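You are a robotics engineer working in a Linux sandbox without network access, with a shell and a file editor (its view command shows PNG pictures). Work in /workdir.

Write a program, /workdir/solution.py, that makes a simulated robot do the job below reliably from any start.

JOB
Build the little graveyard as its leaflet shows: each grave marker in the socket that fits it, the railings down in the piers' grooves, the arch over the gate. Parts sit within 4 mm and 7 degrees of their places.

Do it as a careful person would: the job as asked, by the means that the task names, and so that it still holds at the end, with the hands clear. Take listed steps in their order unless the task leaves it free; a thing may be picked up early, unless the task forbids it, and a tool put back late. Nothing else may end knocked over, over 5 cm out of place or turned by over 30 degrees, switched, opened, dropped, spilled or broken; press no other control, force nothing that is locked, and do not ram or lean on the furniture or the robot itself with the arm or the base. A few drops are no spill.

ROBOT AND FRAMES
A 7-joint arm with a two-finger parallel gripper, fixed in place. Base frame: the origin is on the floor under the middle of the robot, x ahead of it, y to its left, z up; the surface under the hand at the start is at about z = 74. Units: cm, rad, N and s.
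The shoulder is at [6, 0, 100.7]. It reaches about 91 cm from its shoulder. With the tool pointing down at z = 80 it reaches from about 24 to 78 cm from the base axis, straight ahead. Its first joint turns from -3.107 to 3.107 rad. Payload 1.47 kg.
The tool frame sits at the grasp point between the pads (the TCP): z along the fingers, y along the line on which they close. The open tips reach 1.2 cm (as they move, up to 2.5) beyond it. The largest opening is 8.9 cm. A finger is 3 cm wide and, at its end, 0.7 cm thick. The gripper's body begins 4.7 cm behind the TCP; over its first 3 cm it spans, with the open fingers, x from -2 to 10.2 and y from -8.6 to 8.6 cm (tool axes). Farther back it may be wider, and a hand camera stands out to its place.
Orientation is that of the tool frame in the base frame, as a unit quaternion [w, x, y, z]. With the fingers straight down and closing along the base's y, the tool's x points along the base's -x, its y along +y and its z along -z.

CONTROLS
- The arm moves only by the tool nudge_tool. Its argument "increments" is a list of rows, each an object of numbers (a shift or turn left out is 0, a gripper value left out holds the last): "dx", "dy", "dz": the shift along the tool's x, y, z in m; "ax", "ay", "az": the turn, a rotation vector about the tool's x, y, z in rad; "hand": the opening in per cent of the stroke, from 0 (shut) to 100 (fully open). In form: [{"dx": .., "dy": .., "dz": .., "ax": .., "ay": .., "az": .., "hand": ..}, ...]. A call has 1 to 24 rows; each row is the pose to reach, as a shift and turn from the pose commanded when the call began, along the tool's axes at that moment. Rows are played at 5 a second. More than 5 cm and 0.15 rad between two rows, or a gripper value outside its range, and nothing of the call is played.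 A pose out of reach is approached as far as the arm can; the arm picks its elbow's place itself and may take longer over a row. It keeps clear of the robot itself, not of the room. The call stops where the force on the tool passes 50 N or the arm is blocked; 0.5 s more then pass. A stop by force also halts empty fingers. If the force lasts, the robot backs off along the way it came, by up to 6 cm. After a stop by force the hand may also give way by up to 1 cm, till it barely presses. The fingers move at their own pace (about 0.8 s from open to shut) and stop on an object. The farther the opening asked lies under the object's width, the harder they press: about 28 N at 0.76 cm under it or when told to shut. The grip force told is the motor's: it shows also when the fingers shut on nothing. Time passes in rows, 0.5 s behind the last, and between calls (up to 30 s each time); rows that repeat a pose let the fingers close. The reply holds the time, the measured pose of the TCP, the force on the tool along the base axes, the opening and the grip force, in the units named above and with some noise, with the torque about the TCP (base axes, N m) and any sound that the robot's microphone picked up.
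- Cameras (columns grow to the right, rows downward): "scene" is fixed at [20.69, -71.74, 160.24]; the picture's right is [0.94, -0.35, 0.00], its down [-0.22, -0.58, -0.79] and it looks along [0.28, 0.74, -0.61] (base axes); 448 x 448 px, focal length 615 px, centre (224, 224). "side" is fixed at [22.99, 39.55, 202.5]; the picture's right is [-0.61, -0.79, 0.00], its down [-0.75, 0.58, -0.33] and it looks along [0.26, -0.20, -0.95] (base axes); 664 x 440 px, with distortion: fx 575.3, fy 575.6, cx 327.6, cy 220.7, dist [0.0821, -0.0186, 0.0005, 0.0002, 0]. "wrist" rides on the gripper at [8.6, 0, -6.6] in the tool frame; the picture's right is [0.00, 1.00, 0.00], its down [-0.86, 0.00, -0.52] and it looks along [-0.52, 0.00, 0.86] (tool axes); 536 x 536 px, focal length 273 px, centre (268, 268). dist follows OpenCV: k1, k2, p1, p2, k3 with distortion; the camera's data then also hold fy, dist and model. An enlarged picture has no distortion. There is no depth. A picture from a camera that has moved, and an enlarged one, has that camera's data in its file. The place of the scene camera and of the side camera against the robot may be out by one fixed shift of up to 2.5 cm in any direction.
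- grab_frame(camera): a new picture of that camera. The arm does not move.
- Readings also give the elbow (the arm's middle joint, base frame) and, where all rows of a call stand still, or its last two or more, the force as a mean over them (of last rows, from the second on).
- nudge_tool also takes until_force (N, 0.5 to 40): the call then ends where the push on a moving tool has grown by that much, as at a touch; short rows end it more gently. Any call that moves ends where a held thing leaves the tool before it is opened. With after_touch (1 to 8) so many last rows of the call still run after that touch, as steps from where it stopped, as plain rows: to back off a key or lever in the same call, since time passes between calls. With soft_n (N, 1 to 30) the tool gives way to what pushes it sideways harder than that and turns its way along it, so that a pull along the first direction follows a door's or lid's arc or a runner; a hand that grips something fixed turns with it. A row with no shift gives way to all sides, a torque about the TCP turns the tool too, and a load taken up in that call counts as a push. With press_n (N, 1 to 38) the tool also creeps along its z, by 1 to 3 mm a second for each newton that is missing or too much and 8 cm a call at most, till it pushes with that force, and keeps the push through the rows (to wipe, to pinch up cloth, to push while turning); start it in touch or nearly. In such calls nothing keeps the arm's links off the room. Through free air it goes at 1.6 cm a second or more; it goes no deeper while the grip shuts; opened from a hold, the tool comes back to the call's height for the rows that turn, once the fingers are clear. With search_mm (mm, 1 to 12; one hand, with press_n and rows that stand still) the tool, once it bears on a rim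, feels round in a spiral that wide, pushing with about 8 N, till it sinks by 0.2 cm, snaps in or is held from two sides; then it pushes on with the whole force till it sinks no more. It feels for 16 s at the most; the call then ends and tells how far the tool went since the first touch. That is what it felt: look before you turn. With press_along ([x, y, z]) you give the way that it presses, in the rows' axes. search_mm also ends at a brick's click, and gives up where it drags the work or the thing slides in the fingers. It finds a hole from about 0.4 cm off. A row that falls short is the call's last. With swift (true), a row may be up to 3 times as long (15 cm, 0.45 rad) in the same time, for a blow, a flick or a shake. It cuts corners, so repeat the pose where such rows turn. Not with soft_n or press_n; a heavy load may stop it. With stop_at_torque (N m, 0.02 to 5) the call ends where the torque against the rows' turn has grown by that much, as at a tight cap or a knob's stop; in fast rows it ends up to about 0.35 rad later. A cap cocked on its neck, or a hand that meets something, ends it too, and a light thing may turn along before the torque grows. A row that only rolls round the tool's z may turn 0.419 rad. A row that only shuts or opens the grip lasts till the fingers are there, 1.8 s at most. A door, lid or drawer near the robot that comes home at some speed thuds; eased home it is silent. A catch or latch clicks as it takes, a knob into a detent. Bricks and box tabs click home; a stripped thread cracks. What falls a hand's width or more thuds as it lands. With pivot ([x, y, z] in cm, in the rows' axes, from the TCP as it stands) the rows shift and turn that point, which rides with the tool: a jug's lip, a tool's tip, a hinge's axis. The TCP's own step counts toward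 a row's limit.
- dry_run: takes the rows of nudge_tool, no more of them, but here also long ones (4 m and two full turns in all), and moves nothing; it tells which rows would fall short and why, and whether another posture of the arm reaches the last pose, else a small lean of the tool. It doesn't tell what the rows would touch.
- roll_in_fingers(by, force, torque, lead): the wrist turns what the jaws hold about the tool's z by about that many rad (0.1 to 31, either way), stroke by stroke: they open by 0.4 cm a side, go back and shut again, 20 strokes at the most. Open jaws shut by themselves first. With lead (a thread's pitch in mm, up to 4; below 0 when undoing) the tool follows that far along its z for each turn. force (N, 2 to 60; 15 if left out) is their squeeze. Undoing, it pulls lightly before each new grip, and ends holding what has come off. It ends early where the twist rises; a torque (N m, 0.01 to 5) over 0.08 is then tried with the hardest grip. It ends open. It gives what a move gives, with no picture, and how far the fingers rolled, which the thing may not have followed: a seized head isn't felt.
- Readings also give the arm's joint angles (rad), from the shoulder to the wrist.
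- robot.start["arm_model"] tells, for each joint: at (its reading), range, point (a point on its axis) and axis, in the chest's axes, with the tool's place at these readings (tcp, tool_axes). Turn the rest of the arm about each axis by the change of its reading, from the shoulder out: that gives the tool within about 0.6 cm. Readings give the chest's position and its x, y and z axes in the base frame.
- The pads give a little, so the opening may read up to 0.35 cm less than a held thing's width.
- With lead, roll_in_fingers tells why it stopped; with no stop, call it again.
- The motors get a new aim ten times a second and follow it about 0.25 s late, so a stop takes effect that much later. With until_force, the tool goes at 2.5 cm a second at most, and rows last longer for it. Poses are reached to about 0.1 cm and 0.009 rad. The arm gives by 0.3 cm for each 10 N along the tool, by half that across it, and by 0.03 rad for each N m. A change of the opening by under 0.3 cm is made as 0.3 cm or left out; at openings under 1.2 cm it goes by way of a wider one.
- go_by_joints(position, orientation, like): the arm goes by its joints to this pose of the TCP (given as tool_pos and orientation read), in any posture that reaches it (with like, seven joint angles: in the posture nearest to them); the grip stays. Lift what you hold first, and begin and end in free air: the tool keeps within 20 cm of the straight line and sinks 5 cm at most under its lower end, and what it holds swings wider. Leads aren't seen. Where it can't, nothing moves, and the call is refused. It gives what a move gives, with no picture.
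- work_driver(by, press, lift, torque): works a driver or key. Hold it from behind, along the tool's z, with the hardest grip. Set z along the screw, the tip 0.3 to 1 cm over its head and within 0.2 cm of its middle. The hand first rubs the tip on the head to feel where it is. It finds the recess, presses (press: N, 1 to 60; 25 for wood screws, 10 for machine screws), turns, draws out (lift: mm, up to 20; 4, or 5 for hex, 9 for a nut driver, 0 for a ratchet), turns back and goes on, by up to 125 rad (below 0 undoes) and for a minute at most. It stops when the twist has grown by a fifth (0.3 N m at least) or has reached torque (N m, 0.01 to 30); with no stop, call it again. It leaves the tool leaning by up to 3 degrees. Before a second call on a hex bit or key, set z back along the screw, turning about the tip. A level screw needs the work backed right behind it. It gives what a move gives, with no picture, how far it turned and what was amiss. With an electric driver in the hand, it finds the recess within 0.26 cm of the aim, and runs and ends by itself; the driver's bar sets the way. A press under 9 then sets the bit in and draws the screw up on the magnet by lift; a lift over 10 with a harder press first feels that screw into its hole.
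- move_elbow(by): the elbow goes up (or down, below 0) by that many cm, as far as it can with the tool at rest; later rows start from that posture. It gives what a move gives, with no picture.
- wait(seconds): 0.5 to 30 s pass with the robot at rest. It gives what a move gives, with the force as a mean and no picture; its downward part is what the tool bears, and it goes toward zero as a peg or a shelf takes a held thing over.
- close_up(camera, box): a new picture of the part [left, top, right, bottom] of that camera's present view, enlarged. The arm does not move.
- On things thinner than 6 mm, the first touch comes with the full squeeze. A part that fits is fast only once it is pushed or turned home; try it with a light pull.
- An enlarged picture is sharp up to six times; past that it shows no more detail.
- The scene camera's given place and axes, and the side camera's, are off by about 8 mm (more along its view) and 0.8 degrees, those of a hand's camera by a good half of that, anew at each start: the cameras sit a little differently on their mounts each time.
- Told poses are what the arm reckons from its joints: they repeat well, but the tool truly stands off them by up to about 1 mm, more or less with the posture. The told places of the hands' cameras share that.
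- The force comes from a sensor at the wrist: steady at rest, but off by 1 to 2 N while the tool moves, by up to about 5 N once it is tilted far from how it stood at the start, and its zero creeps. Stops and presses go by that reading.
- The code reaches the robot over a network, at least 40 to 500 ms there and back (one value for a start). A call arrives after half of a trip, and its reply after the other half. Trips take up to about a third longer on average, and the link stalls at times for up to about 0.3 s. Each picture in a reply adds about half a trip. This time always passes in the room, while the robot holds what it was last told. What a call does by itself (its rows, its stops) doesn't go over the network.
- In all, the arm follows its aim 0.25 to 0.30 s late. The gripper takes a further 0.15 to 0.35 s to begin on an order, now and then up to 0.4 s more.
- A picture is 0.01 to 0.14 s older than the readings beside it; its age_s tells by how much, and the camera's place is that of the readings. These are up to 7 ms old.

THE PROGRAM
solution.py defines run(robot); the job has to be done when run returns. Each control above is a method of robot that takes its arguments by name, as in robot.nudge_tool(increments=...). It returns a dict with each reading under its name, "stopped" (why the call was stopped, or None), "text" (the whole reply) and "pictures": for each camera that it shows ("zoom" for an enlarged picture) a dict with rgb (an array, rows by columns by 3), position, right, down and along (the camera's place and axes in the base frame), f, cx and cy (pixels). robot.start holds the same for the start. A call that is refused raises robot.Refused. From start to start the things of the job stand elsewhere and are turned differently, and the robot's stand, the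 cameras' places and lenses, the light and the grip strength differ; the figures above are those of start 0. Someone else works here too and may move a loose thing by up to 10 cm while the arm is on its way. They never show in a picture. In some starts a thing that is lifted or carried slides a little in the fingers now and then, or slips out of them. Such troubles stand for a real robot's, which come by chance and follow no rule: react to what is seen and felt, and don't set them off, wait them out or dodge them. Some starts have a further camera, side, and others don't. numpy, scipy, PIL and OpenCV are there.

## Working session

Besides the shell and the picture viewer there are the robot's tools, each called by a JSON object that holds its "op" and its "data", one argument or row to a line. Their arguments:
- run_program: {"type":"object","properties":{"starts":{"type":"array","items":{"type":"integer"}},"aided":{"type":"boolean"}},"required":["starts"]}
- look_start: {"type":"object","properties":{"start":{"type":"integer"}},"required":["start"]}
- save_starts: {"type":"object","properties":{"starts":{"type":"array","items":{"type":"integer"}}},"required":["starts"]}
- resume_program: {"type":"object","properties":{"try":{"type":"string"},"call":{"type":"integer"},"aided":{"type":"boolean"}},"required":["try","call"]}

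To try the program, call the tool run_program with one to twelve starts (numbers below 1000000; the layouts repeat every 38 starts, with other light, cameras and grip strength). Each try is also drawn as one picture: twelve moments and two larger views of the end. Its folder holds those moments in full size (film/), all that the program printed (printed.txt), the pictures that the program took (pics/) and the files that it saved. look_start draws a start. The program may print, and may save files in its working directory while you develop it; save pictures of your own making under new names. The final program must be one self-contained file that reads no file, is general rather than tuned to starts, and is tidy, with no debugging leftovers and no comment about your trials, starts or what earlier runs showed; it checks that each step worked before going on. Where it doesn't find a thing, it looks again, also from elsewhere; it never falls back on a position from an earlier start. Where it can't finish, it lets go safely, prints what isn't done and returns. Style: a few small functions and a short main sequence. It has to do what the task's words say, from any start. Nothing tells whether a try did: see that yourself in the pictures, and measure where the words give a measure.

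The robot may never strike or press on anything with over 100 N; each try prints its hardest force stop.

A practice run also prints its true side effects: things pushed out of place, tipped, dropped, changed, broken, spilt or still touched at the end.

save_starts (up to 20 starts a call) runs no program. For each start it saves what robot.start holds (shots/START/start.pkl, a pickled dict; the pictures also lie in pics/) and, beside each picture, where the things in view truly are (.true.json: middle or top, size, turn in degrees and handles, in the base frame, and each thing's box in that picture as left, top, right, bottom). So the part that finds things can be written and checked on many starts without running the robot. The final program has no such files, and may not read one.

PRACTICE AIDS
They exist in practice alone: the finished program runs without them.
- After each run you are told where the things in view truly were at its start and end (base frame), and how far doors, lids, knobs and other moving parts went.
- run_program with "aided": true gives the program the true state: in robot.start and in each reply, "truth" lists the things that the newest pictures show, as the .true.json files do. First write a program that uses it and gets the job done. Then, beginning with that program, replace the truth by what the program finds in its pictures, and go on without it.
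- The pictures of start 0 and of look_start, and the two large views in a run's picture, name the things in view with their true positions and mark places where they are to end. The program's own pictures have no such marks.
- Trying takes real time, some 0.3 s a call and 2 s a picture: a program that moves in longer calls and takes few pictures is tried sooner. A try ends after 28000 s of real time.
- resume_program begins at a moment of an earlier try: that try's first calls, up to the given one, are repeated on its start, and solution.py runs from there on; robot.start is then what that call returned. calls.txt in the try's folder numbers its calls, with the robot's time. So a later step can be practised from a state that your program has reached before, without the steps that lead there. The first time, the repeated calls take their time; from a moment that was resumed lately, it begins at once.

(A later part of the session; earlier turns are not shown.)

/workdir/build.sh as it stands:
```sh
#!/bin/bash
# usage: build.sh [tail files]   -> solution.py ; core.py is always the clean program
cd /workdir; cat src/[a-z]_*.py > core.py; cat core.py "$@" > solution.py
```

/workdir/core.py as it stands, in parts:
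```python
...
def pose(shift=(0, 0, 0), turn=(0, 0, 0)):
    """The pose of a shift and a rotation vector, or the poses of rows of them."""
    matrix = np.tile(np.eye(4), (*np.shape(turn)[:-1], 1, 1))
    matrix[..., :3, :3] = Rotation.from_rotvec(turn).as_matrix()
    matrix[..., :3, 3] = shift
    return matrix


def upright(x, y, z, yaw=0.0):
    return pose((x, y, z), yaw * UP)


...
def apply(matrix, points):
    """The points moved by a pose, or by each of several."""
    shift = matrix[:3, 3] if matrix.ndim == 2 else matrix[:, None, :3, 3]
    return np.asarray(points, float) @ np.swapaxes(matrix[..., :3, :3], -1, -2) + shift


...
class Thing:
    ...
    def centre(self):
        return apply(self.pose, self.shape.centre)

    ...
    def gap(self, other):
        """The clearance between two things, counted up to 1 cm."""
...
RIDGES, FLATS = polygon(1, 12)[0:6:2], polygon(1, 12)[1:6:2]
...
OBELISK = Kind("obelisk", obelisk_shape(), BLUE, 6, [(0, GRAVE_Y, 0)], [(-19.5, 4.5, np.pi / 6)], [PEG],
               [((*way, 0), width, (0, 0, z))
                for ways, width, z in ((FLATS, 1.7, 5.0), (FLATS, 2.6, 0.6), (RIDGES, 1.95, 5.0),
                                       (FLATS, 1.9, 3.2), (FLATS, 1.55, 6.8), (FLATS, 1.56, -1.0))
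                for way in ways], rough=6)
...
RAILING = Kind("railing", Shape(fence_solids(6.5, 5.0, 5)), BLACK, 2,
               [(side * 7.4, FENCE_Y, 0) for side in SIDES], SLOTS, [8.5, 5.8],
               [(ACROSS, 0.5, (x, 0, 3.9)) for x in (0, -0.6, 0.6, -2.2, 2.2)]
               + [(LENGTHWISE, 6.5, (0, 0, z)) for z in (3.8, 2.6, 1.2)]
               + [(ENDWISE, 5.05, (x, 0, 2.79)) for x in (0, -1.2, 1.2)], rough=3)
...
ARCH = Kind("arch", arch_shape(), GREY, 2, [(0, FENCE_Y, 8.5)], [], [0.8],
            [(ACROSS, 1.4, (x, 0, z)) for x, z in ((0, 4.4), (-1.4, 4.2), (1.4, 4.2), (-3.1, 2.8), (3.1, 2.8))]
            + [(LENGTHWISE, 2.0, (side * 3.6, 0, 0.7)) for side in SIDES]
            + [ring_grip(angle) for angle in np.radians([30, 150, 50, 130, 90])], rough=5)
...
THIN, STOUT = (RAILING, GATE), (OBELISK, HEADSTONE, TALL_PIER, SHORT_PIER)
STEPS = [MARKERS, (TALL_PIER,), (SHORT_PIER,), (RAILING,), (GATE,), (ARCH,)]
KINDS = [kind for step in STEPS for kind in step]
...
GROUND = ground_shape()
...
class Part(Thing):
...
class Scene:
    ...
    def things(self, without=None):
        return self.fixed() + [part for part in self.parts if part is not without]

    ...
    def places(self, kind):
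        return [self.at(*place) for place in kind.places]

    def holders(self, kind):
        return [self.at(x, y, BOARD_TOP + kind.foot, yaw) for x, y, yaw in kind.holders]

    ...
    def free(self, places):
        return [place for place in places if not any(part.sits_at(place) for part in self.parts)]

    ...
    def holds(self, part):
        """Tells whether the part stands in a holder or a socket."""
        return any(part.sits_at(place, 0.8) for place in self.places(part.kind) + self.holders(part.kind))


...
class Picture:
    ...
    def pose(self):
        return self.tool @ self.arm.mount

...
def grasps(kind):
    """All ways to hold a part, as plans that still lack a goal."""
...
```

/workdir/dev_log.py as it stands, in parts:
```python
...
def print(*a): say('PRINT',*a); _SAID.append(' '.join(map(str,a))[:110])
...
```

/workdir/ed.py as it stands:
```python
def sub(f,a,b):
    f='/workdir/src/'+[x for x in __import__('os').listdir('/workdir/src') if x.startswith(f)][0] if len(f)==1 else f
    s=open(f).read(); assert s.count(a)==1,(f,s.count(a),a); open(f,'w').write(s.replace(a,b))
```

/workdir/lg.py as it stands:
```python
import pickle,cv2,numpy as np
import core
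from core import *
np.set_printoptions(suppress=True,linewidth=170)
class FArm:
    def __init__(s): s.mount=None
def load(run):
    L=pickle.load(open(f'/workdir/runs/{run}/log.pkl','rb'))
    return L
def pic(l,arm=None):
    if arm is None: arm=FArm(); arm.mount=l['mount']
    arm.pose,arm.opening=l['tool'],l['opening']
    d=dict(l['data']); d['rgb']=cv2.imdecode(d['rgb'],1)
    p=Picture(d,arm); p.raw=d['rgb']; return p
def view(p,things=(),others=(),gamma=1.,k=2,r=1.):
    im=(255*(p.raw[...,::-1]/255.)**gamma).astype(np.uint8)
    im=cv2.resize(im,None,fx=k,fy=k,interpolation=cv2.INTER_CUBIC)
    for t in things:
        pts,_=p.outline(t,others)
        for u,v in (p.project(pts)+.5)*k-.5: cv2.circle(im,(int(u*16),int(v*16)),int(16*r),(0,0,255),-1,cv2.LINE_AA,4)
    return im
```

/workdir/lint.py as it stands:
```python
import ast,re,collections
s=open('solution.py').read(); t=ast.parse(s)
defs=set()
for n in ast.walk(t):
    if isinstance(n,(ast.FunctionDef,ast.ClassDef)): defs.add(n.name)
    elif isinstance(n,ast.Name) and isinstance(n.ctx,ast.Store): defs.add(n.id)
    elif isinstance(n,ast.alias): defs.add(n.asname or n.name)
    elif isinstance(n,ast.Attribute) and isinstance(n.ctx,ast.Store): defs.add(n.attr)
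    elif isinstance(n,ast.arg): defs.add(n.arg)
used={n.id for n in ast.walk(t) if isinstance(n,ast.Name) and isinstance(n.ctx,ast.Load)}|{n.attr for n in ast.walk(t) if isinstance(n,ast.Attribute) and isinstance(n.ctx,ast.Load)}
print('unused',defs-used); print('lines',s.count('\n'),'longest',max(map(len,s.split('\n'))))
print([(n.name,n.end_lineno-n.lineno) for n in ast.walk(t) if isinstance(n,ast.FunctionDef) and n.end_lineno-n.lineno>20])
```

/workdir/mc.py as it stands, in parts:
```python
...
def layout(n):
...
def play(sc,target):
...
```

```bash
cd /workdir && cat > t53.py <<'E'
from mc import *
import core
L=load('032_start33')
ex=[l for l in L if 'examine' in l['who']]
print(L[-1].keys(), ex[-1].keys())
for l in L[-40:]:
    print(l['who'], [(k, type(v).__name__) for k,v in l.items() if k not in('who','data')])
E
OMP_NUM_THREADS=1 python3 t53.py | cut -c1-220 | tail -42; cat dev_log.py | head -80
```

```text
dict_keys(['tool', 'opening', 'mount', 'who', 't', 'truth', 'data']) dict_keys(['tool', 'opening', 'mount', 'who', 't', 'truth', 'data'])
['overview', 'survey', 'survey', 'run'] [('tool', 'ndarray'), ('opening', 'float'), ('mount', 'ndarray'), ('t', 'float'), ('truth', 'list')]
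['overview', 'survey', 'survey', 'run'] [('tool', 'ndarray'), ('opening', 'float'), ('mount', 'ndarray'), ('t', 'float'), ('truth', 'list')]
['overview', 'survey', 'survey', 'run'] [('tool', 'ndarray'), ('opening', 'float'), ('mount', 'ndarray'), ('t', 'float'), ('truth', 'list')]
['overview', 'survey', 'survey', 'run'] [('tool', 'ndarray'), ('opening', 'float'), ('mount', 'ndarray'), ('t', 'float'), ('truth', 'list')]
['overview', 'survey', 'survey', 'run'] [('tool', 'ndarray'), ('opening', 'float'), ('mount', 'ndarray'), ('t', 'float'), ('truth', 'list')]
['overview', 'survey', 'survey', 'run'] [('tool', 'ndarray'), ('opening', 'float'), ('mount', 'ndarray'), ('t', 'float'), ('truth', 'list')]
['overview', 'survey', 'survey', 'run'] [('tool', 'ndarray'), ('opening', 'float'), ('mount', 'ndarray'), ('t', 'float'), ('truth', 'list'), ('fits', 'list'), ('scene', 'tuple')]
['examine', 'search', 'survey', 'survey'] [('tool', 'ndarray'), ('opening', 'float'), ('mount', 'ndarray'), ('t', 'float'), ('truth', 'list')]
['examine', 'search', 'survey', 'survey'] [('tool', 'ndarray'), ('opening', 'float'), ('mount', 'ndarray'), ('t', 'float'), ('truth', 'list')]
['examine', 'search', 'survey', 'survey'] [('tool', 'ndarray'), ('opening', 'float'), ('mount', 'ndarray'), ('t', 'float'), ('truth', 'list')]
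['examine', 'search', 'survey', 'survey'] [('tool', 'ndarray'), ('opening', 'float'), ('mount', 'ndarray'), ('t', 'float'), ('truth', 'list')]
['examine', 'search', 'survey', 'survey'] [('tool', 'ndarray'), ('opening', 'float'), ('mount', 'ndarray'), ('t', 'float'), ('truth', 'list')]
['examine', 'search', 'survey', 'survey'] [('tool', 'ndarray'), ('opening', 'float'), ('mount', 'ndarray'), ('t', 'float'), ('truth', 'list')]
['examine', 'search', 'survey', 'survey'] [('tool', 'ndarray'), ('opening', 'float'), ('mount', 'ndarray'), ('t', 'float'), ('truth', 'list')]
['examine', 'search', 'survey', 'survey'] [('tool', 'ndarray'), ('opening', 'float'), ('mount', 'ndarray'), ('t', 'float'), ('truth', 'list')]
['examine', 'search', 'survey', 'survey'] [('tool', 'ndarray'), ('opening', 'float'), ('mount', 'ndarray'), ('t', 'float'), ('truth', 'list')]
['examine', 'search', 'survey', 'survey'] [('tool', 'ndarray'), ('opening', 'float'), ('mount', 'ndarray'), ('t', 'float'), ('truth', 'list')]
['examine', 'search', 'survey', 'survey'] [('tool', 'ndarray'), ('opening', 'float'), ('mount', 'ndarray'), ('t', 'float'), ('truth', 'list')]
['examine', 'search', 'survey', 'survey'] [('tool', 'ndarray'), ('opening', 'float'), ('mount', 'ndarray'), ('t', 'float'), ('truth', 'list')]
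['overview', 'survey', 'survey', 'run'] [('tool', 'ndarray'), ('opening', 'float'), ('mount', 'ndarray'), ('t', 'float'), ('truth', 'list')]
['overview', 'survey', 'survey', 'run'] [('tool', 'ndarray'), ('opening', 'float'), ('mount', 'ndarray'), ('t', 'float'), ('truth', 'list')]
['overview', 'survey', 'survey', 'run'] [('tool', 'ndarray'), ('opening', 'float'), ('mount', 'ndarray'), ('t', 'float'), ('truth', 'list')]
['overview', 'survey', 'survey', 'run'] [('tool', 'ndarray'), ('opening', 'float'), ('mount', 'ndarray'), ('t', 'float'), ('truth', 'list')]
['overview', 'survey', 'survey', 'run'] [('tool', 'ndarray'), ('opening', 'float'), ('mount', 'ndarray'), ('t', 'float'), ('truth', 'list')]
['overview', 'survey', 'survey', 'run'] [('tool', 'ndarray'), ('opening', 'float'), ('mount', 'ndarray'), ('t', 'float'), ('truth', 'list')]
['overview', 'survey', 'survey', 'run'] [('tool', 'ndarray'), ('opening', 'float'), ('mount', 'ndarray'), ('t', 'float'), ('truth', 'list')]
['overview', 'survey', 'survey', 'run'] [('tool', 'ndarray'), ('opening', 'float'), ('mount', 'ndarray'), ('t', 'float'), ('truth', 'list')]
['overview', 'survey', 'survey', 'run'] [('tool', 'ndarray'), ('opening', 'float'), ('mount', 'ndarray'), ('t', 'float'), ('truth', 'list'), ('fits', 'list'), ('scene', 'tuple')]
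['examine', 'search', 'survey', 'survey'] [('tool', 'ndarray'), ('opening', 'float'), ('mount', 'ndarray'), ('t', 'float'), ('truth', 'list')]
['examine', 'search', 'survey', 'survey'] [('tool', 'ndarray'), ('opening', 'float'), ('mount', 'ndarray'), ('t', 'float'), ('truth', 'list')]
['examine', 'search', 'survey', 'survey'] [('tool', 'ndarray'), ('opening', 'float'), ('mount', 'ndarray'), ('t', 'float'), ('truth', 'list')]
['examine', 'search', 'survey', 'survey'] [('tool', 'ndarray'), ('opening', 'float'), ('mount', 'ndarray'), ('t', 'float'), ('truth', 'list')]
['examine', 'search', 'survey', 'survey'] [('tool', 'ndarray'), ('opening', 'float'), ('mount', 'ndarray'), ('t', 'float'), ('truth', 'list')]
['examine', 'search', 'survey', 'survey'] [('tool', 'ndarray'), ('opening', 'float'), ('mount', 'ndarray'), ('t', 'float'), ('truth', 'list')]
['examine', 'search', 'survey', 'survey'] [('tool', 'ndarray'), ('opening', 'float'), ('mount', 'ndarray'), ('t', 'float'), ('truth', 'list')]
['examine', 'search', 'survey', 'survey'] [('tool', 'ndarray'), ('opening', 'float'), ('mount', 'ndarray'), ('t', 'float'), ('truth', 'list')]
['examine', 'search', 'survey', 'survey'] [('tool', 'ndarray'), ('opening', 'float'), ('mount', 'ndarray'), ('t', 'float'), ('truth', 'list')]
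['examine', 'search', 'survey', 'survey'] [('tool', 'ndarray'), ('opening', 'float'), ('mount', 'ndarray'), ('t', 'float'), ('truth', 'list')]
['examine', 'search', 'survey', 'survey'] [('tool', 'ndarray'), ('opening', 'float'), ('mount', 'ndarray'), ('t', 'float'), ('truth', 'list')]
['examine', 'search', 'survey', 'survey'] [('tool', 'ndarray'), ('opening', 'float'), ('mount', 'ndarray'), ('t', 'float'), ('truth', 'list')]


import os, pickle, time, inspect, builtins
np.set_printoptions(suppress=True,linewidth=200)
_N=[0]; _EL=[]; _fit=fit; _LOG=[]; _TR=[None]; _OUT=open('log.txt','w'); _T0=time.time()
_NAMES={'grave cross':CROSS,'pointed obelisk':OBELISK,'round headstone':HEADSTONE,'tall gate pier':TALL_PIER,'short corner pier':SHORT_PIER,'fence railing':RAILING,'graveyard gate':GATE,'gate arch':ARCH}
def say(*a): builtins.print(*a,file=_OUT,flush=True)
_SAID=[]
def print(*a): say('PRINT',*a); _SAID.append(' '.join(map(str,a))[:110])
def _true(part):
    T=[t for t in (_TR[0] or []) if _NAMES.get(t['name']) is part.kind]
    if not T: return ''
    t=min(T,key=lambda t:norm(np.array(t['centre'])-part.centre))
    return f"| true-est {(np.array(t['centre'])-part.centre).round(2)} tilt {t.get('tilt')} est {np.degrees(np.arccos(np.clip(part.pose[2,2],-1,1))):.1f} yaw {(t['yaw']-np.degrees(np.arctan2(part.pose[1,0],part.pose[0,0]))+30)%60-30:.0f}"
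def fit(things,pictures,others,frame,spread,*a,**k):
    who=inspect.stack()[1].function
    if who=='lay': who=inspect.stack()[2].function
    before=things[0].pose.copy()
    r=_fit(things,pictures,others,frame,spread,*a,**k)
    d=inv(frame)@things[0].pose@inv(before)@frame
    name=things[0].kind.name if isinstance(things[0],Part) else 'site'
    if who!='measure': say(f'   fit p{len(_LOG)-1} {who} {name} share {r:.2f} d {d[:3,3].round(2)} {np.degrees(turn_of(d)).round(1)} at {things[0].pose[:3,3].round(2)}',_true(things[0]) if name!='site' and who!='measure' else '')
    if who!='measure': _LOG[-1].setdefault('fits',[]).append((who,name,before,things[0].pose.copy(),r,[(o.kind.name,o.pose) for o in others if isinstance(o,Part)]))
    return r
_pinit=Picture.__init__
def _pi(self,data,arm):
    _pinit(self,data,arm)
    _LOG.append(dict(tool=arm.pose,opening=arm.opening,mount=arm.mount,who=[f.function for f in inspect.stack()[2:6]],t=arm.t,truth=_TR[0],data={k:(cv2.imencode('.png',v)[1] if k=='rgb' else v) for k,v in data.items()}))
Picture.__init__=_pi
_nudge=Arm.nudge
def _nu(self,goals,step,opening=None,rest=0,**o):
    r=_nudge(self,goals,step,opening,rest,**o)
    e=(self.pose-goals[-1])[:3,3]
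    say(f'  t{self.t:.0f} c{_N[0]} {inspect.stack()[2].function} op {opening} uf {o.get("until_force")} -> {self.pose[:3,3].round(2)} err {e.round(2)} rot {np.degrees(norm(turn_of(inv(self.pose)@goals[-1]))):.1f} F {self.force.round(1)} w {self.opening:.2f} q3567 {np.array(self.joints)[[2,4,5,6]].round(1)} el {self.elbow[2]:.0f}','TOUCH' if r and 'as much as was asked' in r else r or '',self.snd,self.short and 'SHORT '+str(self.short)[:150])
    return r
Arm.nudge=_nu
_read=Arm.read
def _re(self,reply):
    self.force=np.array(reply['wrist_force']); self.elbow=reply['elbow']; _EL.append(reply['elbow'][2]); self.short=reply.get('out of reach, approached as far as the arm can',''); self.t=reply.get('t',0); self.snd=reply.get('heard','')
    return _read(self,reply)
Arm.read=_re
_sight=sight
def sight(arm,scene,part,plan):
    h=plan.hold.copy()
    try: return _sight(arm,scene,part,plan)
    finally:
        d=inv(h)@plan.hold
        say('   slide',(-d[:3,3]).round(2),np.degrees(-turn_of(d)).round(1),_true(part))
        if norm(d[:3,3])>.15: _SAID.append(f'slide {part.kind.name} {(-d[:3,3]).round(1)} {np.degrees(-turn_of(d)).round()}')
_lower=lower
def lower(arm,plan,goal,height,force,step):
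    h=_lower(arm,plan,goal,height,force,step); say(f'   lower to {height:.2f} got {h:.2f}')
    if h>height+.4 and height>-.5: _SAID.append(f'rim{h:.1f}')
    return h
_pick=pick
def pick(arm,scene,part,plan):
    f=lambda t:f"lean {np.degrees(norm(lean_and_roll(t)[0])):.0f} roll {lean_and_roll(t)[1]:.1f} cam {t[2,0]:.1f}"
    tier='A' if any(norm((plan.goal-p)[:3,3])<.1 for p in scene.places(part.kind)) else 'B' if plan.goal[2,2]>.9 else 'D'
    tilt=np.degrees(np.arccos(np.clip(part.pose[2,2],-1,1)))
    say('==',part.kind.name,tier,part.centre.round(1),f'tilt {tilt:.0f} w',plan.width,'d',plan.depth,'tip',round(plan.lean,2),'pick',f(part.pose@plan.approach),'put',f(plan.goal@plan.hold),'goal',plan.goal[:3,3].round(1),'call',_N[0],f'[{time.time()-_T0:.0f}s]')
    _SAID.append(part.kind.name[:3].upper()+(f'({tier} t{tilt:.0f} w{plan.width} d{plan.depth})' if tier!='A' or tilt>8 else ''))
    return _pick(arm,scene,part,plan)
_survey=survey
def survey(arm,scene):
    say('== survey call',_N[0],f'[{time.time()-_T0:.0f}s]')
    scene=_survey(arm,scene)
    for p in scene.parts: say('  FOUND',p.kind.name,p.centre.round(2),'up',p.pose[2,:3].round(2),'built' if scene.built(p) else '',_true(p))
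    _SAID.append(f'S{len(scene.parts)}/{sum(map(scene.built,scene.parts))}')
    return scene
_recognise=recognise
def recognise(scene,pictures):
    _recognise(scene,pictures)
    _LOG[-1]['scene']=(scene.ground.pose,scene.grass,len(pictures),[(p.kind.name,p.pose) for p in scene.parts])
_sift=sift
def sift(scene,parts,pictures):
    p,v=_sift(scene,parts,pictures); say(f'   sift p{len(_LOG)-1} {inspect.stack()[1].function} {p.kind.name} {v:.2f} at {p.centre.round(1)}',_true(p)); return p,v
class _Robot:
    def __init__(s,r): s.r=r; s.start=r.start if 'wrist' in r.start.get('pictures',{}) else {**r.start,**r.grab_frame(camera='wrist')}; s.Refused=r.Refused
    def __getattr__(s,n):
        def f(**k):
```

```bash
cd /workdir && cat > t53.py <<'E'
from mc import *
import core
L=load('032_start33')
for l in L[::-1]:
    T=[t for t in l['truth'] or [] if 'obel' in t['name']]
    if T: print(T); break
E
OMP_NUM_THREADS=1 python3 t53.py | cut -c1-600
```

```text
[{'name': 'pointed obelisk', 'centre': [71.2, 3.8, 76.0], 'size': [3.0, 2.6, 9.8], 'yaw': -19.0, 'tilt': 96, 'foot_top_z': [73.5, 78.4]}]
```

```bash
cd /workdir && cat > t53.py <<'E'
from mc import *
import core
L=load('032_start33')
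g,grass,n,parts=[l['scene'] for l in L if 'scene' in l][-1]
K={k.name:k for k in KINDS}
sc=Scene(Thing(GROUND,g),grass,[Part(K[n].shape,p,K[n]) for n,p in parts],[])
for k,c in ((RAILING,None),):
    sc.parts.append(Part(k.shape,sc.holders(k)[1],k))
sc.parts.append(Part(ARCH.shape,upright(80.6,-8.62,74.9,-np.pi/2),ARCH))
for yaw in np.radians([40,50,60,70,80,90,100,110]):
    P=upright(0,0,0,yaw)@pose(turn=(0,np.radians(96),0))@upright(0,0,0,np.pi/6)
    P=pose(np.array([71.23,3.77,76.01])-apply(P,OBELISK.shape.centre))@P
    ob=Part(OBELISK.shape,P,OBELISK); s=replace(sc,parts=sc.parts+[ob])
    gp=min(ob.gap(o) for o in s.things(ob))
    print(np.degrees(yaw).round(),P[2,:3].round(2),round(gp,2),end=' ')
    if gp>-0.2:
        t=time.time(); print(play(s,ob),round(time.time()-t))
    else: print()
E
OMP_NUM_THREADS=1 python3 t53.py | cut -c1-600
```

```text
40.0 [-0.86  0.5  -0.1 ] -1.06 
50.0 [-0.86  0.5  -0.1 ] -1.06 
60.0 [-0.86  0.5  -0.1 ] -0.67 
70.0 [-0.86  0.5  -0.1 ] -0.1 ['STUCK'] 12
80.0 [-0.86  0.5  -0.1 ] 0.02 ['STUCK'] 13
90.0 [-0.86  0.5  -0.1 ] 0.02 ['STUCK'] 16
100.0 [-0.86  0.5  -0.1 ] 0.02 ['STUCK'] 16
110.0 [-0.86  0.5  -0.1 ] -0.08 ['STUCK'] 17
```

```bash
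cd /workdir && cat > t54.py <<'E'
from mc import *
import core
L=load('032_start33')
g,grass,n,parts=[l['scene'] for l in L if 'scene' in l][-1]
K={k.name:k for k in KINDS}
base=list(OBELISK.grips)
for extra in ([(RIDGES,1.7,6.6)],[(RIDGES,2.15,3.2)],[(RIDGES,1.8,-1.0)]):
  OBELISK.grips[:]=base+[((*way,0),w,(0,0,z)) for ways,w,z in extra for way in ways]; OBELISK.rough=6+3*len(extra); core.grasps.cache_clear()
  for yaw in np.radians([75,90,105]):
    sc=Scene(Thing(GROUND,g),grass,[Part(K[n].shape,p,K[n]) for n,p in parts],[])
    sc.parts.append(Part(RAILING.shape,sc.holders(RAILING)[1],RAILING))
    sc.parts.append(Part(ARCH.shape,upright(80.6,-8.62,74.9,-np.pi/2),ARCH))
    P=upright(0,0,0,yaw)@pose(turn=(0,np.radians(96),0))@upright(0,0,0,np.pi/6)
    P=pose(np.array([71.23,3.77,76.01])-apply(P,OBELISK.shape.centre))@P
    ob=Part(OBELISK.shape,P,OBELISK); s=replace(sc,parts=sc.parts+[ob])
    t=time.time(); print(extra[0][1:],np.degrees(yaw).round(),play(s,ob),round(time.time()-t),flush=True)
E
OMP_NUM_THREADS=1 python3 t54.py | cut -c1-600
```

```text
(1.7, 6.6) 75.0 ['obe>D w1.7 d0.55 L4/10 T1.9/1.2 c-0.2', 'obe w1.95 d0.55 L40/50 T1.6/2.3 c0.8', 'done'] 6
(1.7, 6.6) 90.0 ['obe>D w1.7 d0.2 L6/0 T1.8/1.5 c-0.0', 'obe w1.95 d0.55 L40/50 T1.6/2.3 c0.8', 'done'] 5
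(1.7, 6.6) 105.0 ['obe>D w1.7 d0.55 L4/10 T1.4/1.2 c-0.2', 'obe w1.95 d0.55 L40/50 T1.6/2.3 c0.8', 'done'] 6
(2.15, 3.2) 75.0 ['STUCK'] 19
(2.15, 3.2) 90.0 ['STUCK'] 16
(2.15, 3.2) 105.0 ['STUCK'] 16
(1.8, -1.0) 75.0 ['STUCK'] 24
(1.8, -1.0) 90.0 ['STUCK'] 19
(1.8, -1.0) 105.0 ['STUCK'] 18
```

```bash
cd /workdir && python3 - <<'E'
from ed import sub
sub('b','''                for ways, width, z in ((FLATS, 1.7, 5.0), (FLATS, 2.6, 0.6), (RIDGES, 1.95, 5.0),
                                       (FLATS, 1.9, 3.2), (FLATS, 1.55, 6.8), (FLATS, 1.56, -1.0))
                for way in ways], rough=6)''','''                for ways, width, z in ((FLATS, 1.7, 5.0), (FLATS, 2.6, 0.6), (RIDGES, 1.95, 5.0), (FLATS, 1.9, 3.2),
                                       (FLATS, 1.55, 6.8), (RIDGES, 1.8, 6.8), (FLATS, 1.56, -1.0))
                for way in ways], rough=9)''')
E
./build.sh; cmp core.py solution.py; python3 lint.py; OMP_NUM_THREADS=1 python3 t53.py | cut -c1-300 & OMP_NUM_THREADS=1 python3 mc.py - 1025 1058 1094 1097 1175 | cut -c1-250; wait
```

```text
unused {'_', '__init__', 'run'}
lines 1373 longest 123
[('fit', 22), ('best_plan', 26), ('match', 22)]
40.0 [-0.86  0.5  -0.1 ] -1.06 
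50.0 [-0.86  0.5  -0.1 ] -1.06 
60.0 [-0.86  0.5  -0.1 ] -0.67 
70.0 [-0.86  0.5  -0.1 ] -0.1 ['obe>D w1.8 d0.55 L4/10 T1.2/2.0 c0.2', 'obe w1.95 d0.55 L40/50 T1.6/2.3 c0.8', 'done'] 7
80.0 [-0.86  0.5  -0.1 ] 0.02 ['obe>D w1.8 d0.55 L6/0 T2.0/1.6 c-0.0', 'obe w1.95 d0.55 L40/50 T1.6/2.3 c0.8', 'done'] 5
90.0 [-0.86  0.5  -0.1 ] 0.02 ['obe>D w1.8 d0.35 L24/30 T1.9/2.5 c0.5', 'obe w1.95 d0.55 L40/50 T1.6/2.3 c0.8', 'done'] 5
100.0 [-0.86  0.5  -0.1 ] 0.02 ['obe>D w1.8 d0.35 L14/20 T1.3/1.3 c-0.3', 'obe w1.95 d0.55 L40/50 T1.6/2.3 c0.8', 'done'] 5
110.0 [-0.86  0.5  -0.1 ] -0.08 ['obe>D w1.8 d0.35 L6/0 T1.5/1.6 c-0.0', 'obe w1.95 d0.55 L40/50 T1.6/2.3 c0.8', 'done'] 5
1025 obelisk g [ 56. -13.] at [ 1. 11.] up [ 1. -0.] ['STUCK'] 48s
1058 short pier g [56. -3.] at [ -9. -11.] up [-1.   0.1] ['STUCK'] 1s
1094 headstone g [ 56. -13.] at [-3. 11.] up [-1.   0.1] ['STUCK'] 5s
1097 railing g [61.  2.] at [-5. 17.] up [-0.6 -0.8] ['STUCK'] 7s
1175 arch g [56. -3.] at [ 4. 12.] up [ 0.9 -0.4] ['STUCK'] 5s
```

```bash
cd /workdir && grep -n "== " runs/032_start33/log.txt | cut -c1-160; grep -n "grab_frame" runs/032_start33/calls.txt | sed -n '60,110p' | cut -c1-120 | awk 'NR%4==0'; sed -n 1,40p src/e_arm.py
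```

```text
31:== survey call 28 [16s]
108:== cross A [ 47.1 -29.   78.1] tilt 0 w 1.0 d 1.0 tip 0.0 pick lean 0 roll 0.6 cam -0.0 put lean 0 roll -1.8 cam 0.0 goal [ 65.  -15.8  77.1] call 110 [171s
140:== obelisk A [62.9 10.  79.8] tilt 0 w 1.7 d 1.0 tip 0.0 pick lean 0 roll 1.2 cam 0.0 put lean 0 roll -0.7 cam 0.0 goal [65.  -8.  77.1] call 131 [189s]
155:== survey call 144 [200s]
225:== obelisk D [70.1  3.9 77.7] tilt 109 w 1.7 d 0.5 tip 0.0 pick lean 30 roll -0.4 cam -0.2 put lean 10 roll -1.7 cam 0.2 goal [42.8 -8.  75.5] call 218 [327
240:== survey call 230 [334s]
310:== headstone A [ 73.5 -40.3  78.3] tilt 1 w 1.2 d 1.0 tip 0.0 pick lean 29 roll 0.9 cam 0.5 put lean 30 roll 1.6 cam 0.5 goal [65.  -0.2 77.1] call 303 [454
345:== survey call 329 [495s]
397:== survey call 386 [605s]
449:== survey call 442 [699s]
# ---------------------------------------------------------------- the arm

HOME, POSTURE = tool_pose((52, 0, 106)), [0, 0, 0, 2.0, 0, 1.3, 0]


class Arm:
    """The robot, with its measured pose, the pose it was last sent to, and its camera's mount."""

    def __init__(self, robot):
        self.robot = robot
        self.read(robot.start)
        self.aimed, self.shut = self.pose, False
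        self.mount = inv(self.pose) @ camera_pose(robot.start["pictures"]["wrist"])

    def read(self, reply):
        w, x, y, z = reply["orientation"]
        self.pose = pose(reply["tool_pos"], Rotation.from_quat([x, y, z, w]).as_rotvec())
        self.opening, self.joints = max(0.0, reply["width"]), reply["joint angles"]
        return reply

    def rows(self, poses, **more):
        moves = [inv(self.aimed) @ goal for goal in poses]
        return [dict(zip(("dx", "dy", "dz", "ax", "ay", "az"), map(float, (*m[:3, 3] / 100, *turn_of(m)))), **more)
                for m in moves]

    def nudge(self, goals, step, opening=None, rest=0, **options):
        """Goes through the goals as far as the arm can; returns why it was stopped, if it was."""
        poses = [p for a, b in zip((self.aimed, *goals), goals) for p in path(a, b, step)]
        poses += poses[-1:] * rest
        more = {} if opening is None else {"hand": float(min(100, 100 * opening / STROKE))}
        for first in range(0, len(poses), 24):
            batch = poses[first:first + 24]
            reply = self.read(self.robot.nudge_tool(increments=self.rows(batch, **more), **options))
            if reply["stopped"] or "out of reach" in reply["text"] or apart(batch[-1], self.pose) > 2:
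                self.aimed = self.pose
                return reply["stopped"]
            self.aimed = batch[-1]

    def reach(self, *goals, opening=None):
        """Goes through the goals in free air; tells whether the tool got to the last."""
```

```bash
cd /workdir && sed -n '322,334p' runs/032_start33/calls.txt | cut -c1-140
```

```text
322 781.4 s nudge_tool
323 784.6 s nudge_tool
324 788.1 s nudge_tool
325 790.4 s nudge_tool
326 793.0 s nudge_tool
327 793.1 s close_up
328 809.1 s nudge_tool
329 810.5 s nudge_tool
330 816.1 s nudge_tool
331 819.4 s nudge_tool
332 819.4 s close_up
333 823.8 s nudge_tool
334 823.9 s close_up
```

```bash
cd /workdir && ./build.sh dev_log.py && tail -5 solution.py | cut -c1-200
```

```text
def run(robot):
    try: _run(_Robot(robot))
    except Exception:
        import traceback; say(traceback.format_exc()); _SAID.append('CRASH '+traceback.format_exc()[-300:])
    pickle.dump(_LOG,open('log.pkl','wb')); builtins.print('; '.join(_SAID),f'elbow {min(_EL)} [{time.time()-_T0:.0f}s]')
```

{"op": "resume_program", "data": {
  "try": "032_start33",
  "call": 329,
  "aided": true
}}

```text
start 33: the program ran to its end; ended at 1899 s after 453 calls; force stops 0; side effects: none; picture: runs/033_start33/film.png
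truly, at the start (base frame, cm): short corner pier middle [56.3, 12.5, 79.0], turned -90.0 degrees; tall gate pier middle [65.8, 20.5, 80.3], turned 0.0 degrees; tall gate pier middle [65.3, -26.5, 80.3], turned -90.0 degrees; short corner pier middle [56.8, 20.0, 79.0], turned 0.0 degrees; fence railing middle [74.3, 13.5, 77.4], turned -90.0 degrees; fence railing middle [74.3, 1.5, 77.4], turned -90.0 degrees; graveyard gate middle [74.3, -9.5, 78.6], turned -90.0 degrees; gate arch middle [80.6, -8.6, 78.0], turned -91.0 degrees; round headstone middle [73.5, -40.3, 78.3], turned -83.0 degrees; pointed obelisk middle [62.9, 10.1, 79.8], turned -118.0 degrees; grave cross middle [47.1, -29.0, 78.1], turned 108.0 degrees
truly, at the end (base frame, cm): short corner pier middle [55.7, -19.2, 79.6], turned -90.0 degrees; tall gate pier middle [55.6, -4.4, 81.0], turned -90.0 degrees; tall gate pier middle [55.6, -11.6, 81.0], turned -89.0 degrees; short corner pier middle [55.6, 3.2, 79.6], turned -89.0 degrees; fence railing middle [55.7, -0.7, 79.6], turned -90.0 degrees; fence railing middle [74.6, 1.5, 77.4], turned -90.0 degrees; graveyard gate middle [74.3, -9.5, 78.6], turned -90.0 degrees; gate arch middle [80.6, -8.6, 78.0], turned -91.0 degrees; round headstone middle [65.1, -0.2, 78.9], turned -90.0 degrees; pointed obelisk middle [65.0, -8.0, 80.4], turned -90.0 degrees; grave cross middle [65.0, -15.8, 79.6], turned -90.0 degrees; little graveyard board middle [66.8, -8.0, 75.0], turned -90.0 degrees; graveyard ground middle [60.8, -8.0, 76.2], turned -90.0 degrees; little graveyard leaflet middle [93.8, -8.0, 87.3], turned -90.0 degrees
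S11/2; OBE(D t96 w1.8 d0.55); OBE(A t96 w1.95 d0.55); a move was stopped: stopped in row 6: the held thing left the tool; the commanded pose is now the measured one; S11/2; OBE(A t96 w1.95 d0.55); TAL; TAL; rim1.6; SHO; SHO; slide short pier [-0.   0.   0.4] [ 0.  1. -0.]; RAI; S11/8; S11/8; S11/8; Not done: railing, gate, arch elbow 110.31 [739s]
```

```bash
cd /workdir && grep -n "FOUND rail\|== \|PRINT" runs/033_start33/log.txt | cut -c1-200 | tail -32
```

```text
31:== survey call 28 [193s]
81:  FOUND railing [74.26 13.5  77.53] up [ 0.   -0.01  1.  ]  | true-est [ 0.04 -0.   -0.13] tilt 0 est 0.3 yaw -0
84:  FOUND railing [74.62  1.5  77.56] up [ 0.   -0.12  0.99]  | true-est [-0.02  0.   -0.16] tilt 8 est 7.1 yaw -0
86:== obelisk D [71.2  3.8 76. ] tilt 96 w 1.8 d 0.55 tip 0.0 pick lean 4 roll 1.8 cam -0.1 put lean 10 roll 1.6 cam -0.2 goal [42.8 -8.  75.3] call 88 [281s]
111:== obelisk A [42.8 -4.7 75.1] tilt 96 w 1.95 d 0.55 tip 0.0 pick lean 36 roll -1.6 cam -0.6 put lean 60 roll 0.9 cam 0.9 goal [65.  -8.  77.1] call 113 [304s]
122:PRINT a move was stopped: stopped in row 6: the held thing left the tool; the commanded pose is now the measured one
126:== survey call 125 [311s]
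171:  FOUND railing [74.25 13.5  77.57] up [-0.01 -0.01  1.  ]  | true-est [ 0.05  0.   -0.17] tilt 0 est 0.9 yaw -0
174:  FOUND railing [74.58  1.5  77.57] up [0.   0.14 0.99]  | true-est [ 0.02  0.   -0.17] tilt 8 est 7.8 yaw -0
176:== obelisk A [42.8 -4.7 75. ] tilt 96 w 1.95 d 0.55 tip 0.0 pick lean 36 roll -1.6 cam -0.6 put lean 60 roll 0.9 cam 0.9 goal [65.  -8.  77.1] call 179 [388s]
207:== tall pier A [65.8 20.5 80.3] tilt 0 w 2.0 d 1.0 tip 0.0 pick lean 0 roll 0.3 cam 0.0 put lean 0 roll 1.5 cam -0.0 goal [55.6 -4.4 77.1] call 199 [410s]
239:== tall pier A [ 65.3 -26.5  80.3] tilt 0 w 2.0 d 1.0 tip 0.0 pick lean 0 roll -2.0 cam 0.0 put lean 0 roll -1.8 cam 0.0 goal [ 55.6 -11.6  77.1] call 219 [432s]
282:== short pier A [56.8 20.  79. ] tilt 0 w 2.0 d 1.0 tip 0.0 pick lean 0 roll 0.4 cam -0.0 put lean 0 roll 1.6 cam -0.0 goal [55.6  3.2 77.1] call 246 [459s]
314:== short pier A [56.3 12.5 79. ] tilt 0 w 2.0 d 1.0 tip 0.0 pick lean 0 roll -1.3 cam -0.0 put lean 0 roll -1.9 cam 0.0 goal [ 55.6 -19.2  77.1] call 267 [478s]
346:== railing A [74.2 13.5 77.6] tilt 1 w 0.5 d 1.0 tip 0.0 pick lean 1 roll -1.4 cam 0.0 put lean 0 roll -1.6 cam 0.0 goal [55.6 -0.6 77.1] call 288 [496s]
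394:== survey call 318 [535s]
432:  FOUND railing [55.68 -0.69 79.75] up [-0.  0.  1.] built | true-est [ 0.02 -0.01 -0.15] tilt 0 est 0.3 yaw 0
434:  FOUND railing [74.58  1.5  77.52] up [0.01 0.14 0.99]  | true-est [ 0.02 -0.   -0.12] tilt 8 est 7.9 yaw 0
438:== survey call 364 [605s]
474:  FOUND railing [55.65 -0.72 79.73] up [0.   0.01 1.  ] built | true-est [ 0.05  0.02 -0.13] tilt 0 est 0.4 yaw -0
476:  FOUND railing [74.62  1.52 77.51] up [0.   0.13 0.99]  | true-est [-0.02 -0.02 -0.11] tilt 8 est 7.7 yaw 0
480:== survey call 407 [673s]
517:  FOUND railing [55.66 -0.71 79.73] up [0. 0. 1.] built | true-est [ 0.04  0.01 -0.13] tilt 0 est 0.4 yaw -0
519:  FOUND railing [74.61  1.5  77.56] up [-0.   -0.13  0.99]  | true-est [-0.01 -0.   -0.16] tilt 8 est 7.6 yaw -0
523:PRINT Not done: railing, gate, arch
```

View /workdir/runs/033_start33/film.png

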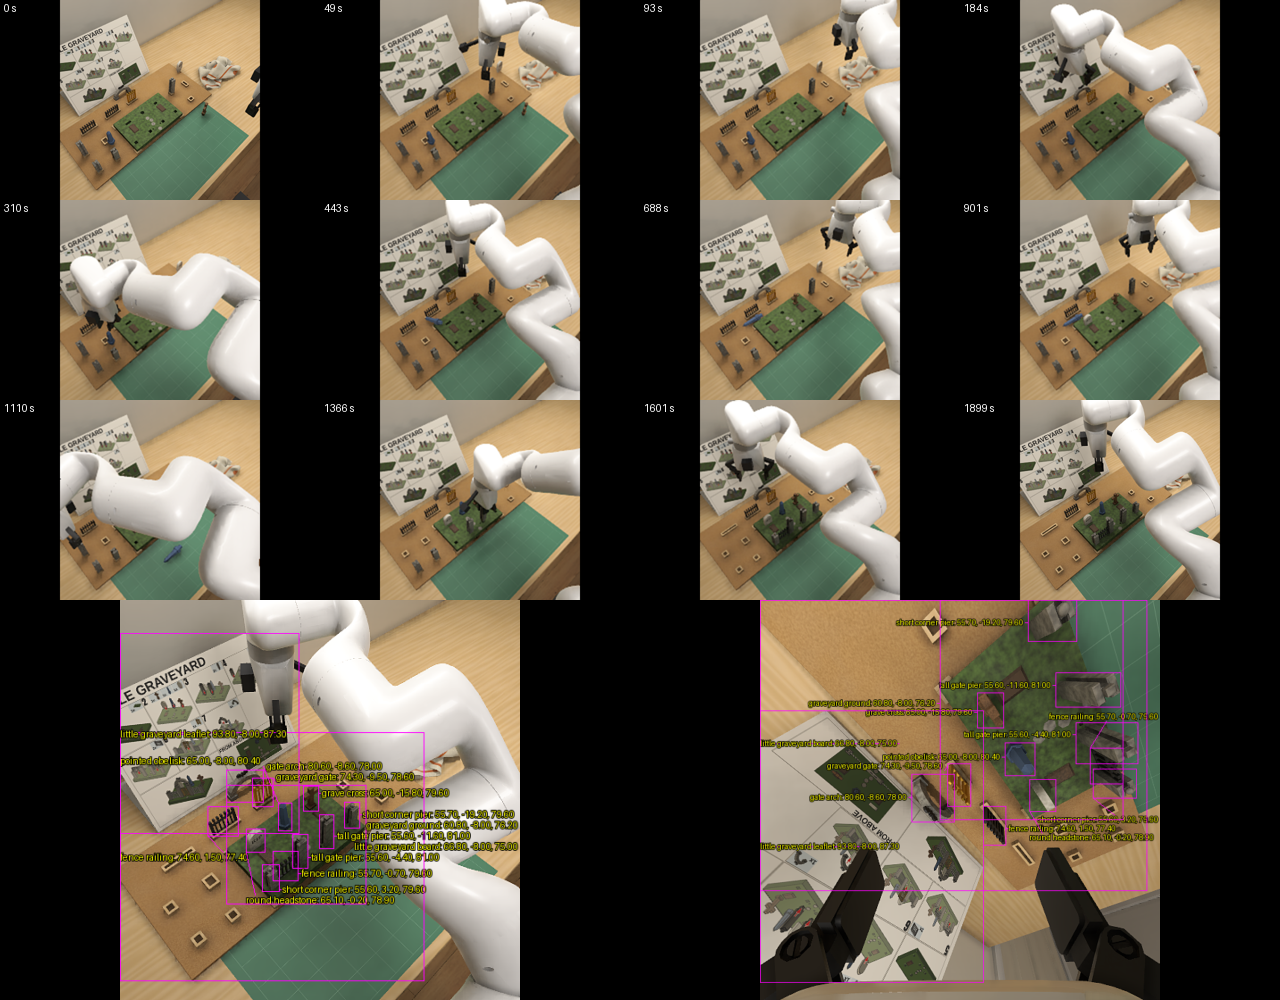

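```bash
cd /workdir && python3 - <<'E'
from ed import sub
sub('f','''    firm = scene.holds(part)
    plans = [plan for plan in grasps(part.kind)
             if (part.pose @ plan.approach)[2, 2] < -0.4 and not (firm and plan.lean) and not (entries and plan.rough)]
''','''    plans = [plan for plan in takings(scene, part) if not (entries and plan.rough)]
''')
sub('f','''def way_out(scene''','''def takings(scene, part):
    """The grasps that come from above; a part in a holder may only be tipped upright by them."""
    plans = [plan for plan in grasps(part.kind) if (part.pose @ plan.approach)[2, 2] < -0.4]
    if scene.holds(part):
        return [plan for plan in plans if not plan.lean or (part.pose @ plan.approach @ inv(plan.hold))[2, 2] > 0.992]
    return plans


def way_out(scene''')
E
./build.sh; cat > t55.py <<'E'
from mc import *
import core
ids=list(map(int,sys.argv[1:]))
for n in ids:
  base=layout(n)
  if len(base.parts)<11: print(n,'incomplete'); continue
  res=[]
  for idx,p0 in enumerate(base.parts):
    if p0.kind not in THIN: continue
    for tilt in (-8,-5,-3,-2,3,8):
        sc=layout(n); part=sc.parts[idx]; k=part.kind
        step=[i for i,st in enumerate(STEPS) if k in st][0]
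        for p in sc.parts:
            s=[i for i,st in enumerate(STEPS) if p.kind in st][0]
            if p is not part and s<=step: p.pose=sc.free(sc.places(p.kind))[0]
        foot=apply(part.pose,(0,0,-k.foot+.6))
        part.pose=pose(foot+(0,0,.15))@pose(turn=(0,-np.radians(tilt),0))@pose(-foot)@part.pose
        r=play(sc,part)
        if r!=['done'] and (len(r)>2 or r[-1]!='done'): res.append((k.name,part.centre[:2].round(),tilt,r))
  print(n,base.ground.pose[:2,3].round(1),res,flush=True)
E
python3 - <<'E'
from mc import *
print(sorted([(round(layout(n).ground.pose[0,3],1),round(layout(n).ground.pose[1,3],1),n) for n in range(38)])[::-1])
E
```

```text
[(np.float64(60.8), np.float64(2.0), 3), (np.float64(60.8), np.float64(-8.0), 33), (np.float64(60.8), np.float64(-8.0), 19), (np.float64(60.8), np.float64(-8.0), 10), (np.float64(60.8), np.float64(-8.0), 2), (np.float64(60.8), np.float64(-13.0), 5), (np.float64(60.8), np.float64(-13.0), 1), (np.float64(60.8), np.float64(-18.0), 32), (np.float64(60.8), np.float64(-18.0), 7), (np.float64(55.8), np.float64(17.0), 30), (np.float64(55.8), np.float64(17.0), 15), (np.float64(55.8), np.float64(17.0), 6), (np.float64(55.8), np.float64(17.0), 0), (np.float64(55.8), np.float64(7.0), 23), (np.float64(55.8), np.float64(7.0), 21), (np.float64(55.8), np.float64(7.0), 17), (np.float64(55.8), np.float64(7.0), 12), (np.float64(55.8), np.float64(-3.0), 37), (np.float64(55.8), np.float64(-3.0), 36), (np.float64(55.8), np.float64(-3.0), 35), (np.float64(55.8), np.float64(-3.0), 31), (np.float64(55.8), np.float64(-3.0), 25), (np.float64(55.8), np.float64(-3.0), 24), (np.float64(55.8), np.float64(-3.0), 20), (np.float64(55.8), np.float64(-3.0), 18), (np.float64(55.8), np.float64(-3.0), 16), (np.float64(55.8), np.float64(-3.0), 14), (np.float64(55.8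), np.float64(-3.0), 11), (np.float64(55.8), np.float64(-3.0), 8), (np.float64(55.8), np.float64(-8.0), 34), (np.float64(55.8), np.float64(-8.0), 28), (np.float64(55.8), np.float64(-8.0), 9), (np.float64(55.8), np.float64(-13.0), 29), (np.float64(55.8), np.float64(-13.0), 27), (np.float64(55.8), np.float64(-13.0), 22), (np.float64(55.8), np.float64(-13.0), 13), (np.float64(55.8), np.float64(-13.0), 4), (np.float64(55.8), np.float64(-23.0), 26)]
```

```bash
cd /workdir && (OMP_NUM_THREADS=1 python3 t55.py 3 33 0 > o1.txt & OMP_NUM_THREADS=1 python3 t55.py 5 32 26 > o2.txt; wait); cat o1.txt o2.txt | cut -c1-900
```

```text
3 [60.8  2. ] []
33 [60.8 -8. ] []
0 [55.8 17. ] []
5 [ 60.8 -13. ] []
32 [ 60.8 -18. ] []
26 [ 55.8 -23. ] []
```

```bash
cd /workdir && ./build.sh dev_log.py; wc -l runs/033_start33/calls.txt; head -3 runs/033_start33/calls.txt; sed -n '642,652p' runs/033_start33/calls.txt
```

```text
782 runs/033_start33/calls.txt
1 1.0 s nudge_tool
2 4.4 s go_by_joints
3 6.9 s nudge_tool
642 1517.3 s nudge_tool
643 1520.2 s nudge_tool
644 1522.5 s nudge_tool
645 1524.9 s nudge_tool
646 1525.0 s close_up
647 1535.2 s nudge_tool
648 1536.7 s nudge_tool
649 1540.1 s nudge_tool
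650 1541.3 s move_elbow
651 1542.5 s nudge_tool
652 1542.6 s close_up
```

{"op": "resume_program", "data": {
  "try": "033_start33",
  "call": 648,
  "aided": true
}}

```text
start 33: the program ran to its end; ended at 2191 s after 311 calls; force stops 0; side effects: none; picture: runs/034_start33/film.png
truly, at the start (base frame, cm): short corner pier middle [56.3, 12.5, 79.0], turned -90.0 degrees; tall gate pier middle [65.8, 20.5, 80.3], turned 0.0 degrees; tall gate pier middle [65.3, -26.5, 80.3], turned -90.0 degrees; short corner pier middle [56.8, 20.0, 79.0], turned 0.0 degrees; fence railing middle [74.3, 13.5, 77.4], turned -90.0 degrees; fence railing middle [74.3, 1.5, 77.4], turned -90.0 degrees; graveyard gate middle [74.3, -9.5, 78.6], turned -90.0 degrees; gate arch middle [80.6, -8.6, 78.0], turned -91.0 degrees; round headstone middle [73.5, -40.3, 78.3], turned -83.0 degrees; pointed obelisk middle [62.9, 10.1, 79.8], turned -118.0 degrees; grave cross middle [47.1, -29.0, 78.1], turned 108.0 degrees
truly, at the end (base frame, cm): short corner pier middle [55.7, -19.2, 79.6], turned -90.0 degrees; tall gate pier middle [55.6, -4.4, 81.0], turned -90.0 degrees; tall gate pier middle [55.7, -11.6, 81.0], turned -90.0 degrees; short corner pier middle [55.7, 3.2, 79.6], turned -90.0 degrees; fence railing middle [55.6, -0.6, 79.6], turned -90.0 degrees; fence railing middle [55.6, -15.3, 79.6], turned -90.0 degrees; graveyard gate middle [55.6, -8.0, 79.6], turned 90.0 degrees; gate arch middle [55.7, -8.0, 88.7], turned 90.0 degrees; round headstone middle [65.1, -0.2, 78.9], turned -90.0 degrees; pointed obelisk middle [65.0, -8.0, 80.4], turned -31.0 degrees; grave cross middle [65.0, -15.8, 79.6], turned -90.0 degrees; tea towel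 middle [59.8, -55.3, 76.0], its own corners [[59.1, -68.6, 74.1], [65.7, -57.1, 74.2], [54.1, -44.8, 74.1], [57.0, -63.8, 75.9]], 23% lying open; graveyard ground middle [60.8, -8.0, 76.2], turned -90.0 degrees; little graveyard board middle [66.8, -8.0, 75.0], turned -90.0 degrees
S11/2; OBE(A t96 w1.95 d0.55); TAL; TAL; SHO; SHO; RAI; RAI; GAT; ARC; S11/11 elbow 109.11 [467s]
```

```bash
cd /workdir && grep -n "FOUND rail\|== \|PRINT" runs/034_start33/log.txt | cut -c1-200 | tail -32; wc -l runs/034_start33/calls.txt; sed -n '325,334p' runs/033_start33/calls.txt; grep -n "" runs/033_start33/calls.txt | tail -3
```

```text
31:== survey call 28 [186s]
84:  FOUND railing [74.23 13.49 77.49] up [ 0.   -0.01  1.  ]  | true-est [ 0.07  0.01 -0.09] tilt 0 est 0.9 yaw -0
86:  FOUND railing [74.61  1.5  77.53] up [ 0.   -0.12  0.99]  | true-est [-0.01  0.   -0.13] tilt 8 est 7.1 yaw -0
89:== obelisk A [42.8  2.6 75. ] tilt 96 w 1.95 d 0.55 tip 0.0 pick lean 36 roll -1.6 cam -0.6 put lean 60 roll 0.9 cam 0.9 goal [65. -8. 77.] call 92 [275s]
120:== tall pier A [65.8 20.5 80.2] tilt 0 w 2.0 d 1.0 tip 0.0 pick lean 0 roll 0.3 cam 0.0 put lean 0 roll 1.5 cam -0.0 goal [55.6 -4.4 77. ] call 113 [294s]
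153:== tall pier A [ 65.3 -26.5  80.3] tilt 0 w 2.0 d 1.0 tip 0.0 pick lean 0 roll -2.0 cam 0.0 put lean 0 roll -1.8 cam 0.0 goal [ 55.6 -11.6  77. ] call 134 [309s]
185:== short pier A [56.7 20.  78.9] tilt 0 w 2.0 d 1.0 tip 0.0 pick lean 0 roll 0.4 cam -0.0 put lean 0 roll 1.6 cam -0.0 goal [55.6  3.2 77. ] call 155 [324s]
217:== short pier A [56.3 12.5 78.9] tilt 0 w 2.0 d 1.0 tip 0.0 pick lean 0 roll -1.3 cam -0.0 put lean 0 roll -1.9 cam 0.0 goal [ 55.6 -19.2  77. ] call 176 [340s]
249:== railing A [74.2 13.5 77.5] tilt 1 w 0.5 d 1.0 tip 0.0 pick lean 1 roll -1.4 cam -0.0 put lean 0 roll -1.6 cam 0.0 goal [55.6 -0.6 77. ] call 197 [358s]
292:== railing A [74.6  1.5 77.5] tilt 7 w 0.5 d 1.0 tip -0.17 pick lean 3 roll -1.5 cam -0.0 put lean 0 roll -1.9 cam 0.0 goal [ 55.6 -15.4  77. ] call 220 [383s]
338:== gate A [74.7 -9.5 78.7] tilt 8 w 0.5 d 1.0 tip 0.17 pick lean 2 roll 1.4 cam 0.0 put lean 0 roll -1.7 cam 0.0 goal [55.6 -8.  77. ] call 243 [406s]
377:== arch A [80.6 -8.6 78. ] tilt 0 w 1.4 d 1.0 tip 0.17 pick lean 10 roll 1.5 cam 0.0 put lean 0 roll -1.7 cam 0.0 goal [55.6 -8.  85.5] call 266 [429s]
412:== survey call 288 [450s]
432:  FOUND railing [55.61 -0.63 79.71] up [0. 0. 1.] built | true-est [-0.01  0.03 -0.11] tilt 0 est 0.2 yaw -0
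433:  FOUND railing [ 55.65 -15.35  79.74] up [-0.  0.  1.] built | true-est [-0.05  0.05 -0.14] tilt 0 est 0.1 yaw 0
959 runs/034_start33/calls.txt
325 790.4 s nudge_tool
326 793.0 s nudge_tool
327 793.1 s close_up
328 809.1 s nudge_tool
329 810.5 s nudge_tool
330 810.6 s grab_frame
331 812.3 s nudge_tool
332 815.1 s go_by_joints
333 817.6 s nudge_tool
334 817.7 s close_up
780:780 1884.9 s close_up
781:781 1897.4 s nudge_tool
782:782 1898.9 s nudge_tool
```

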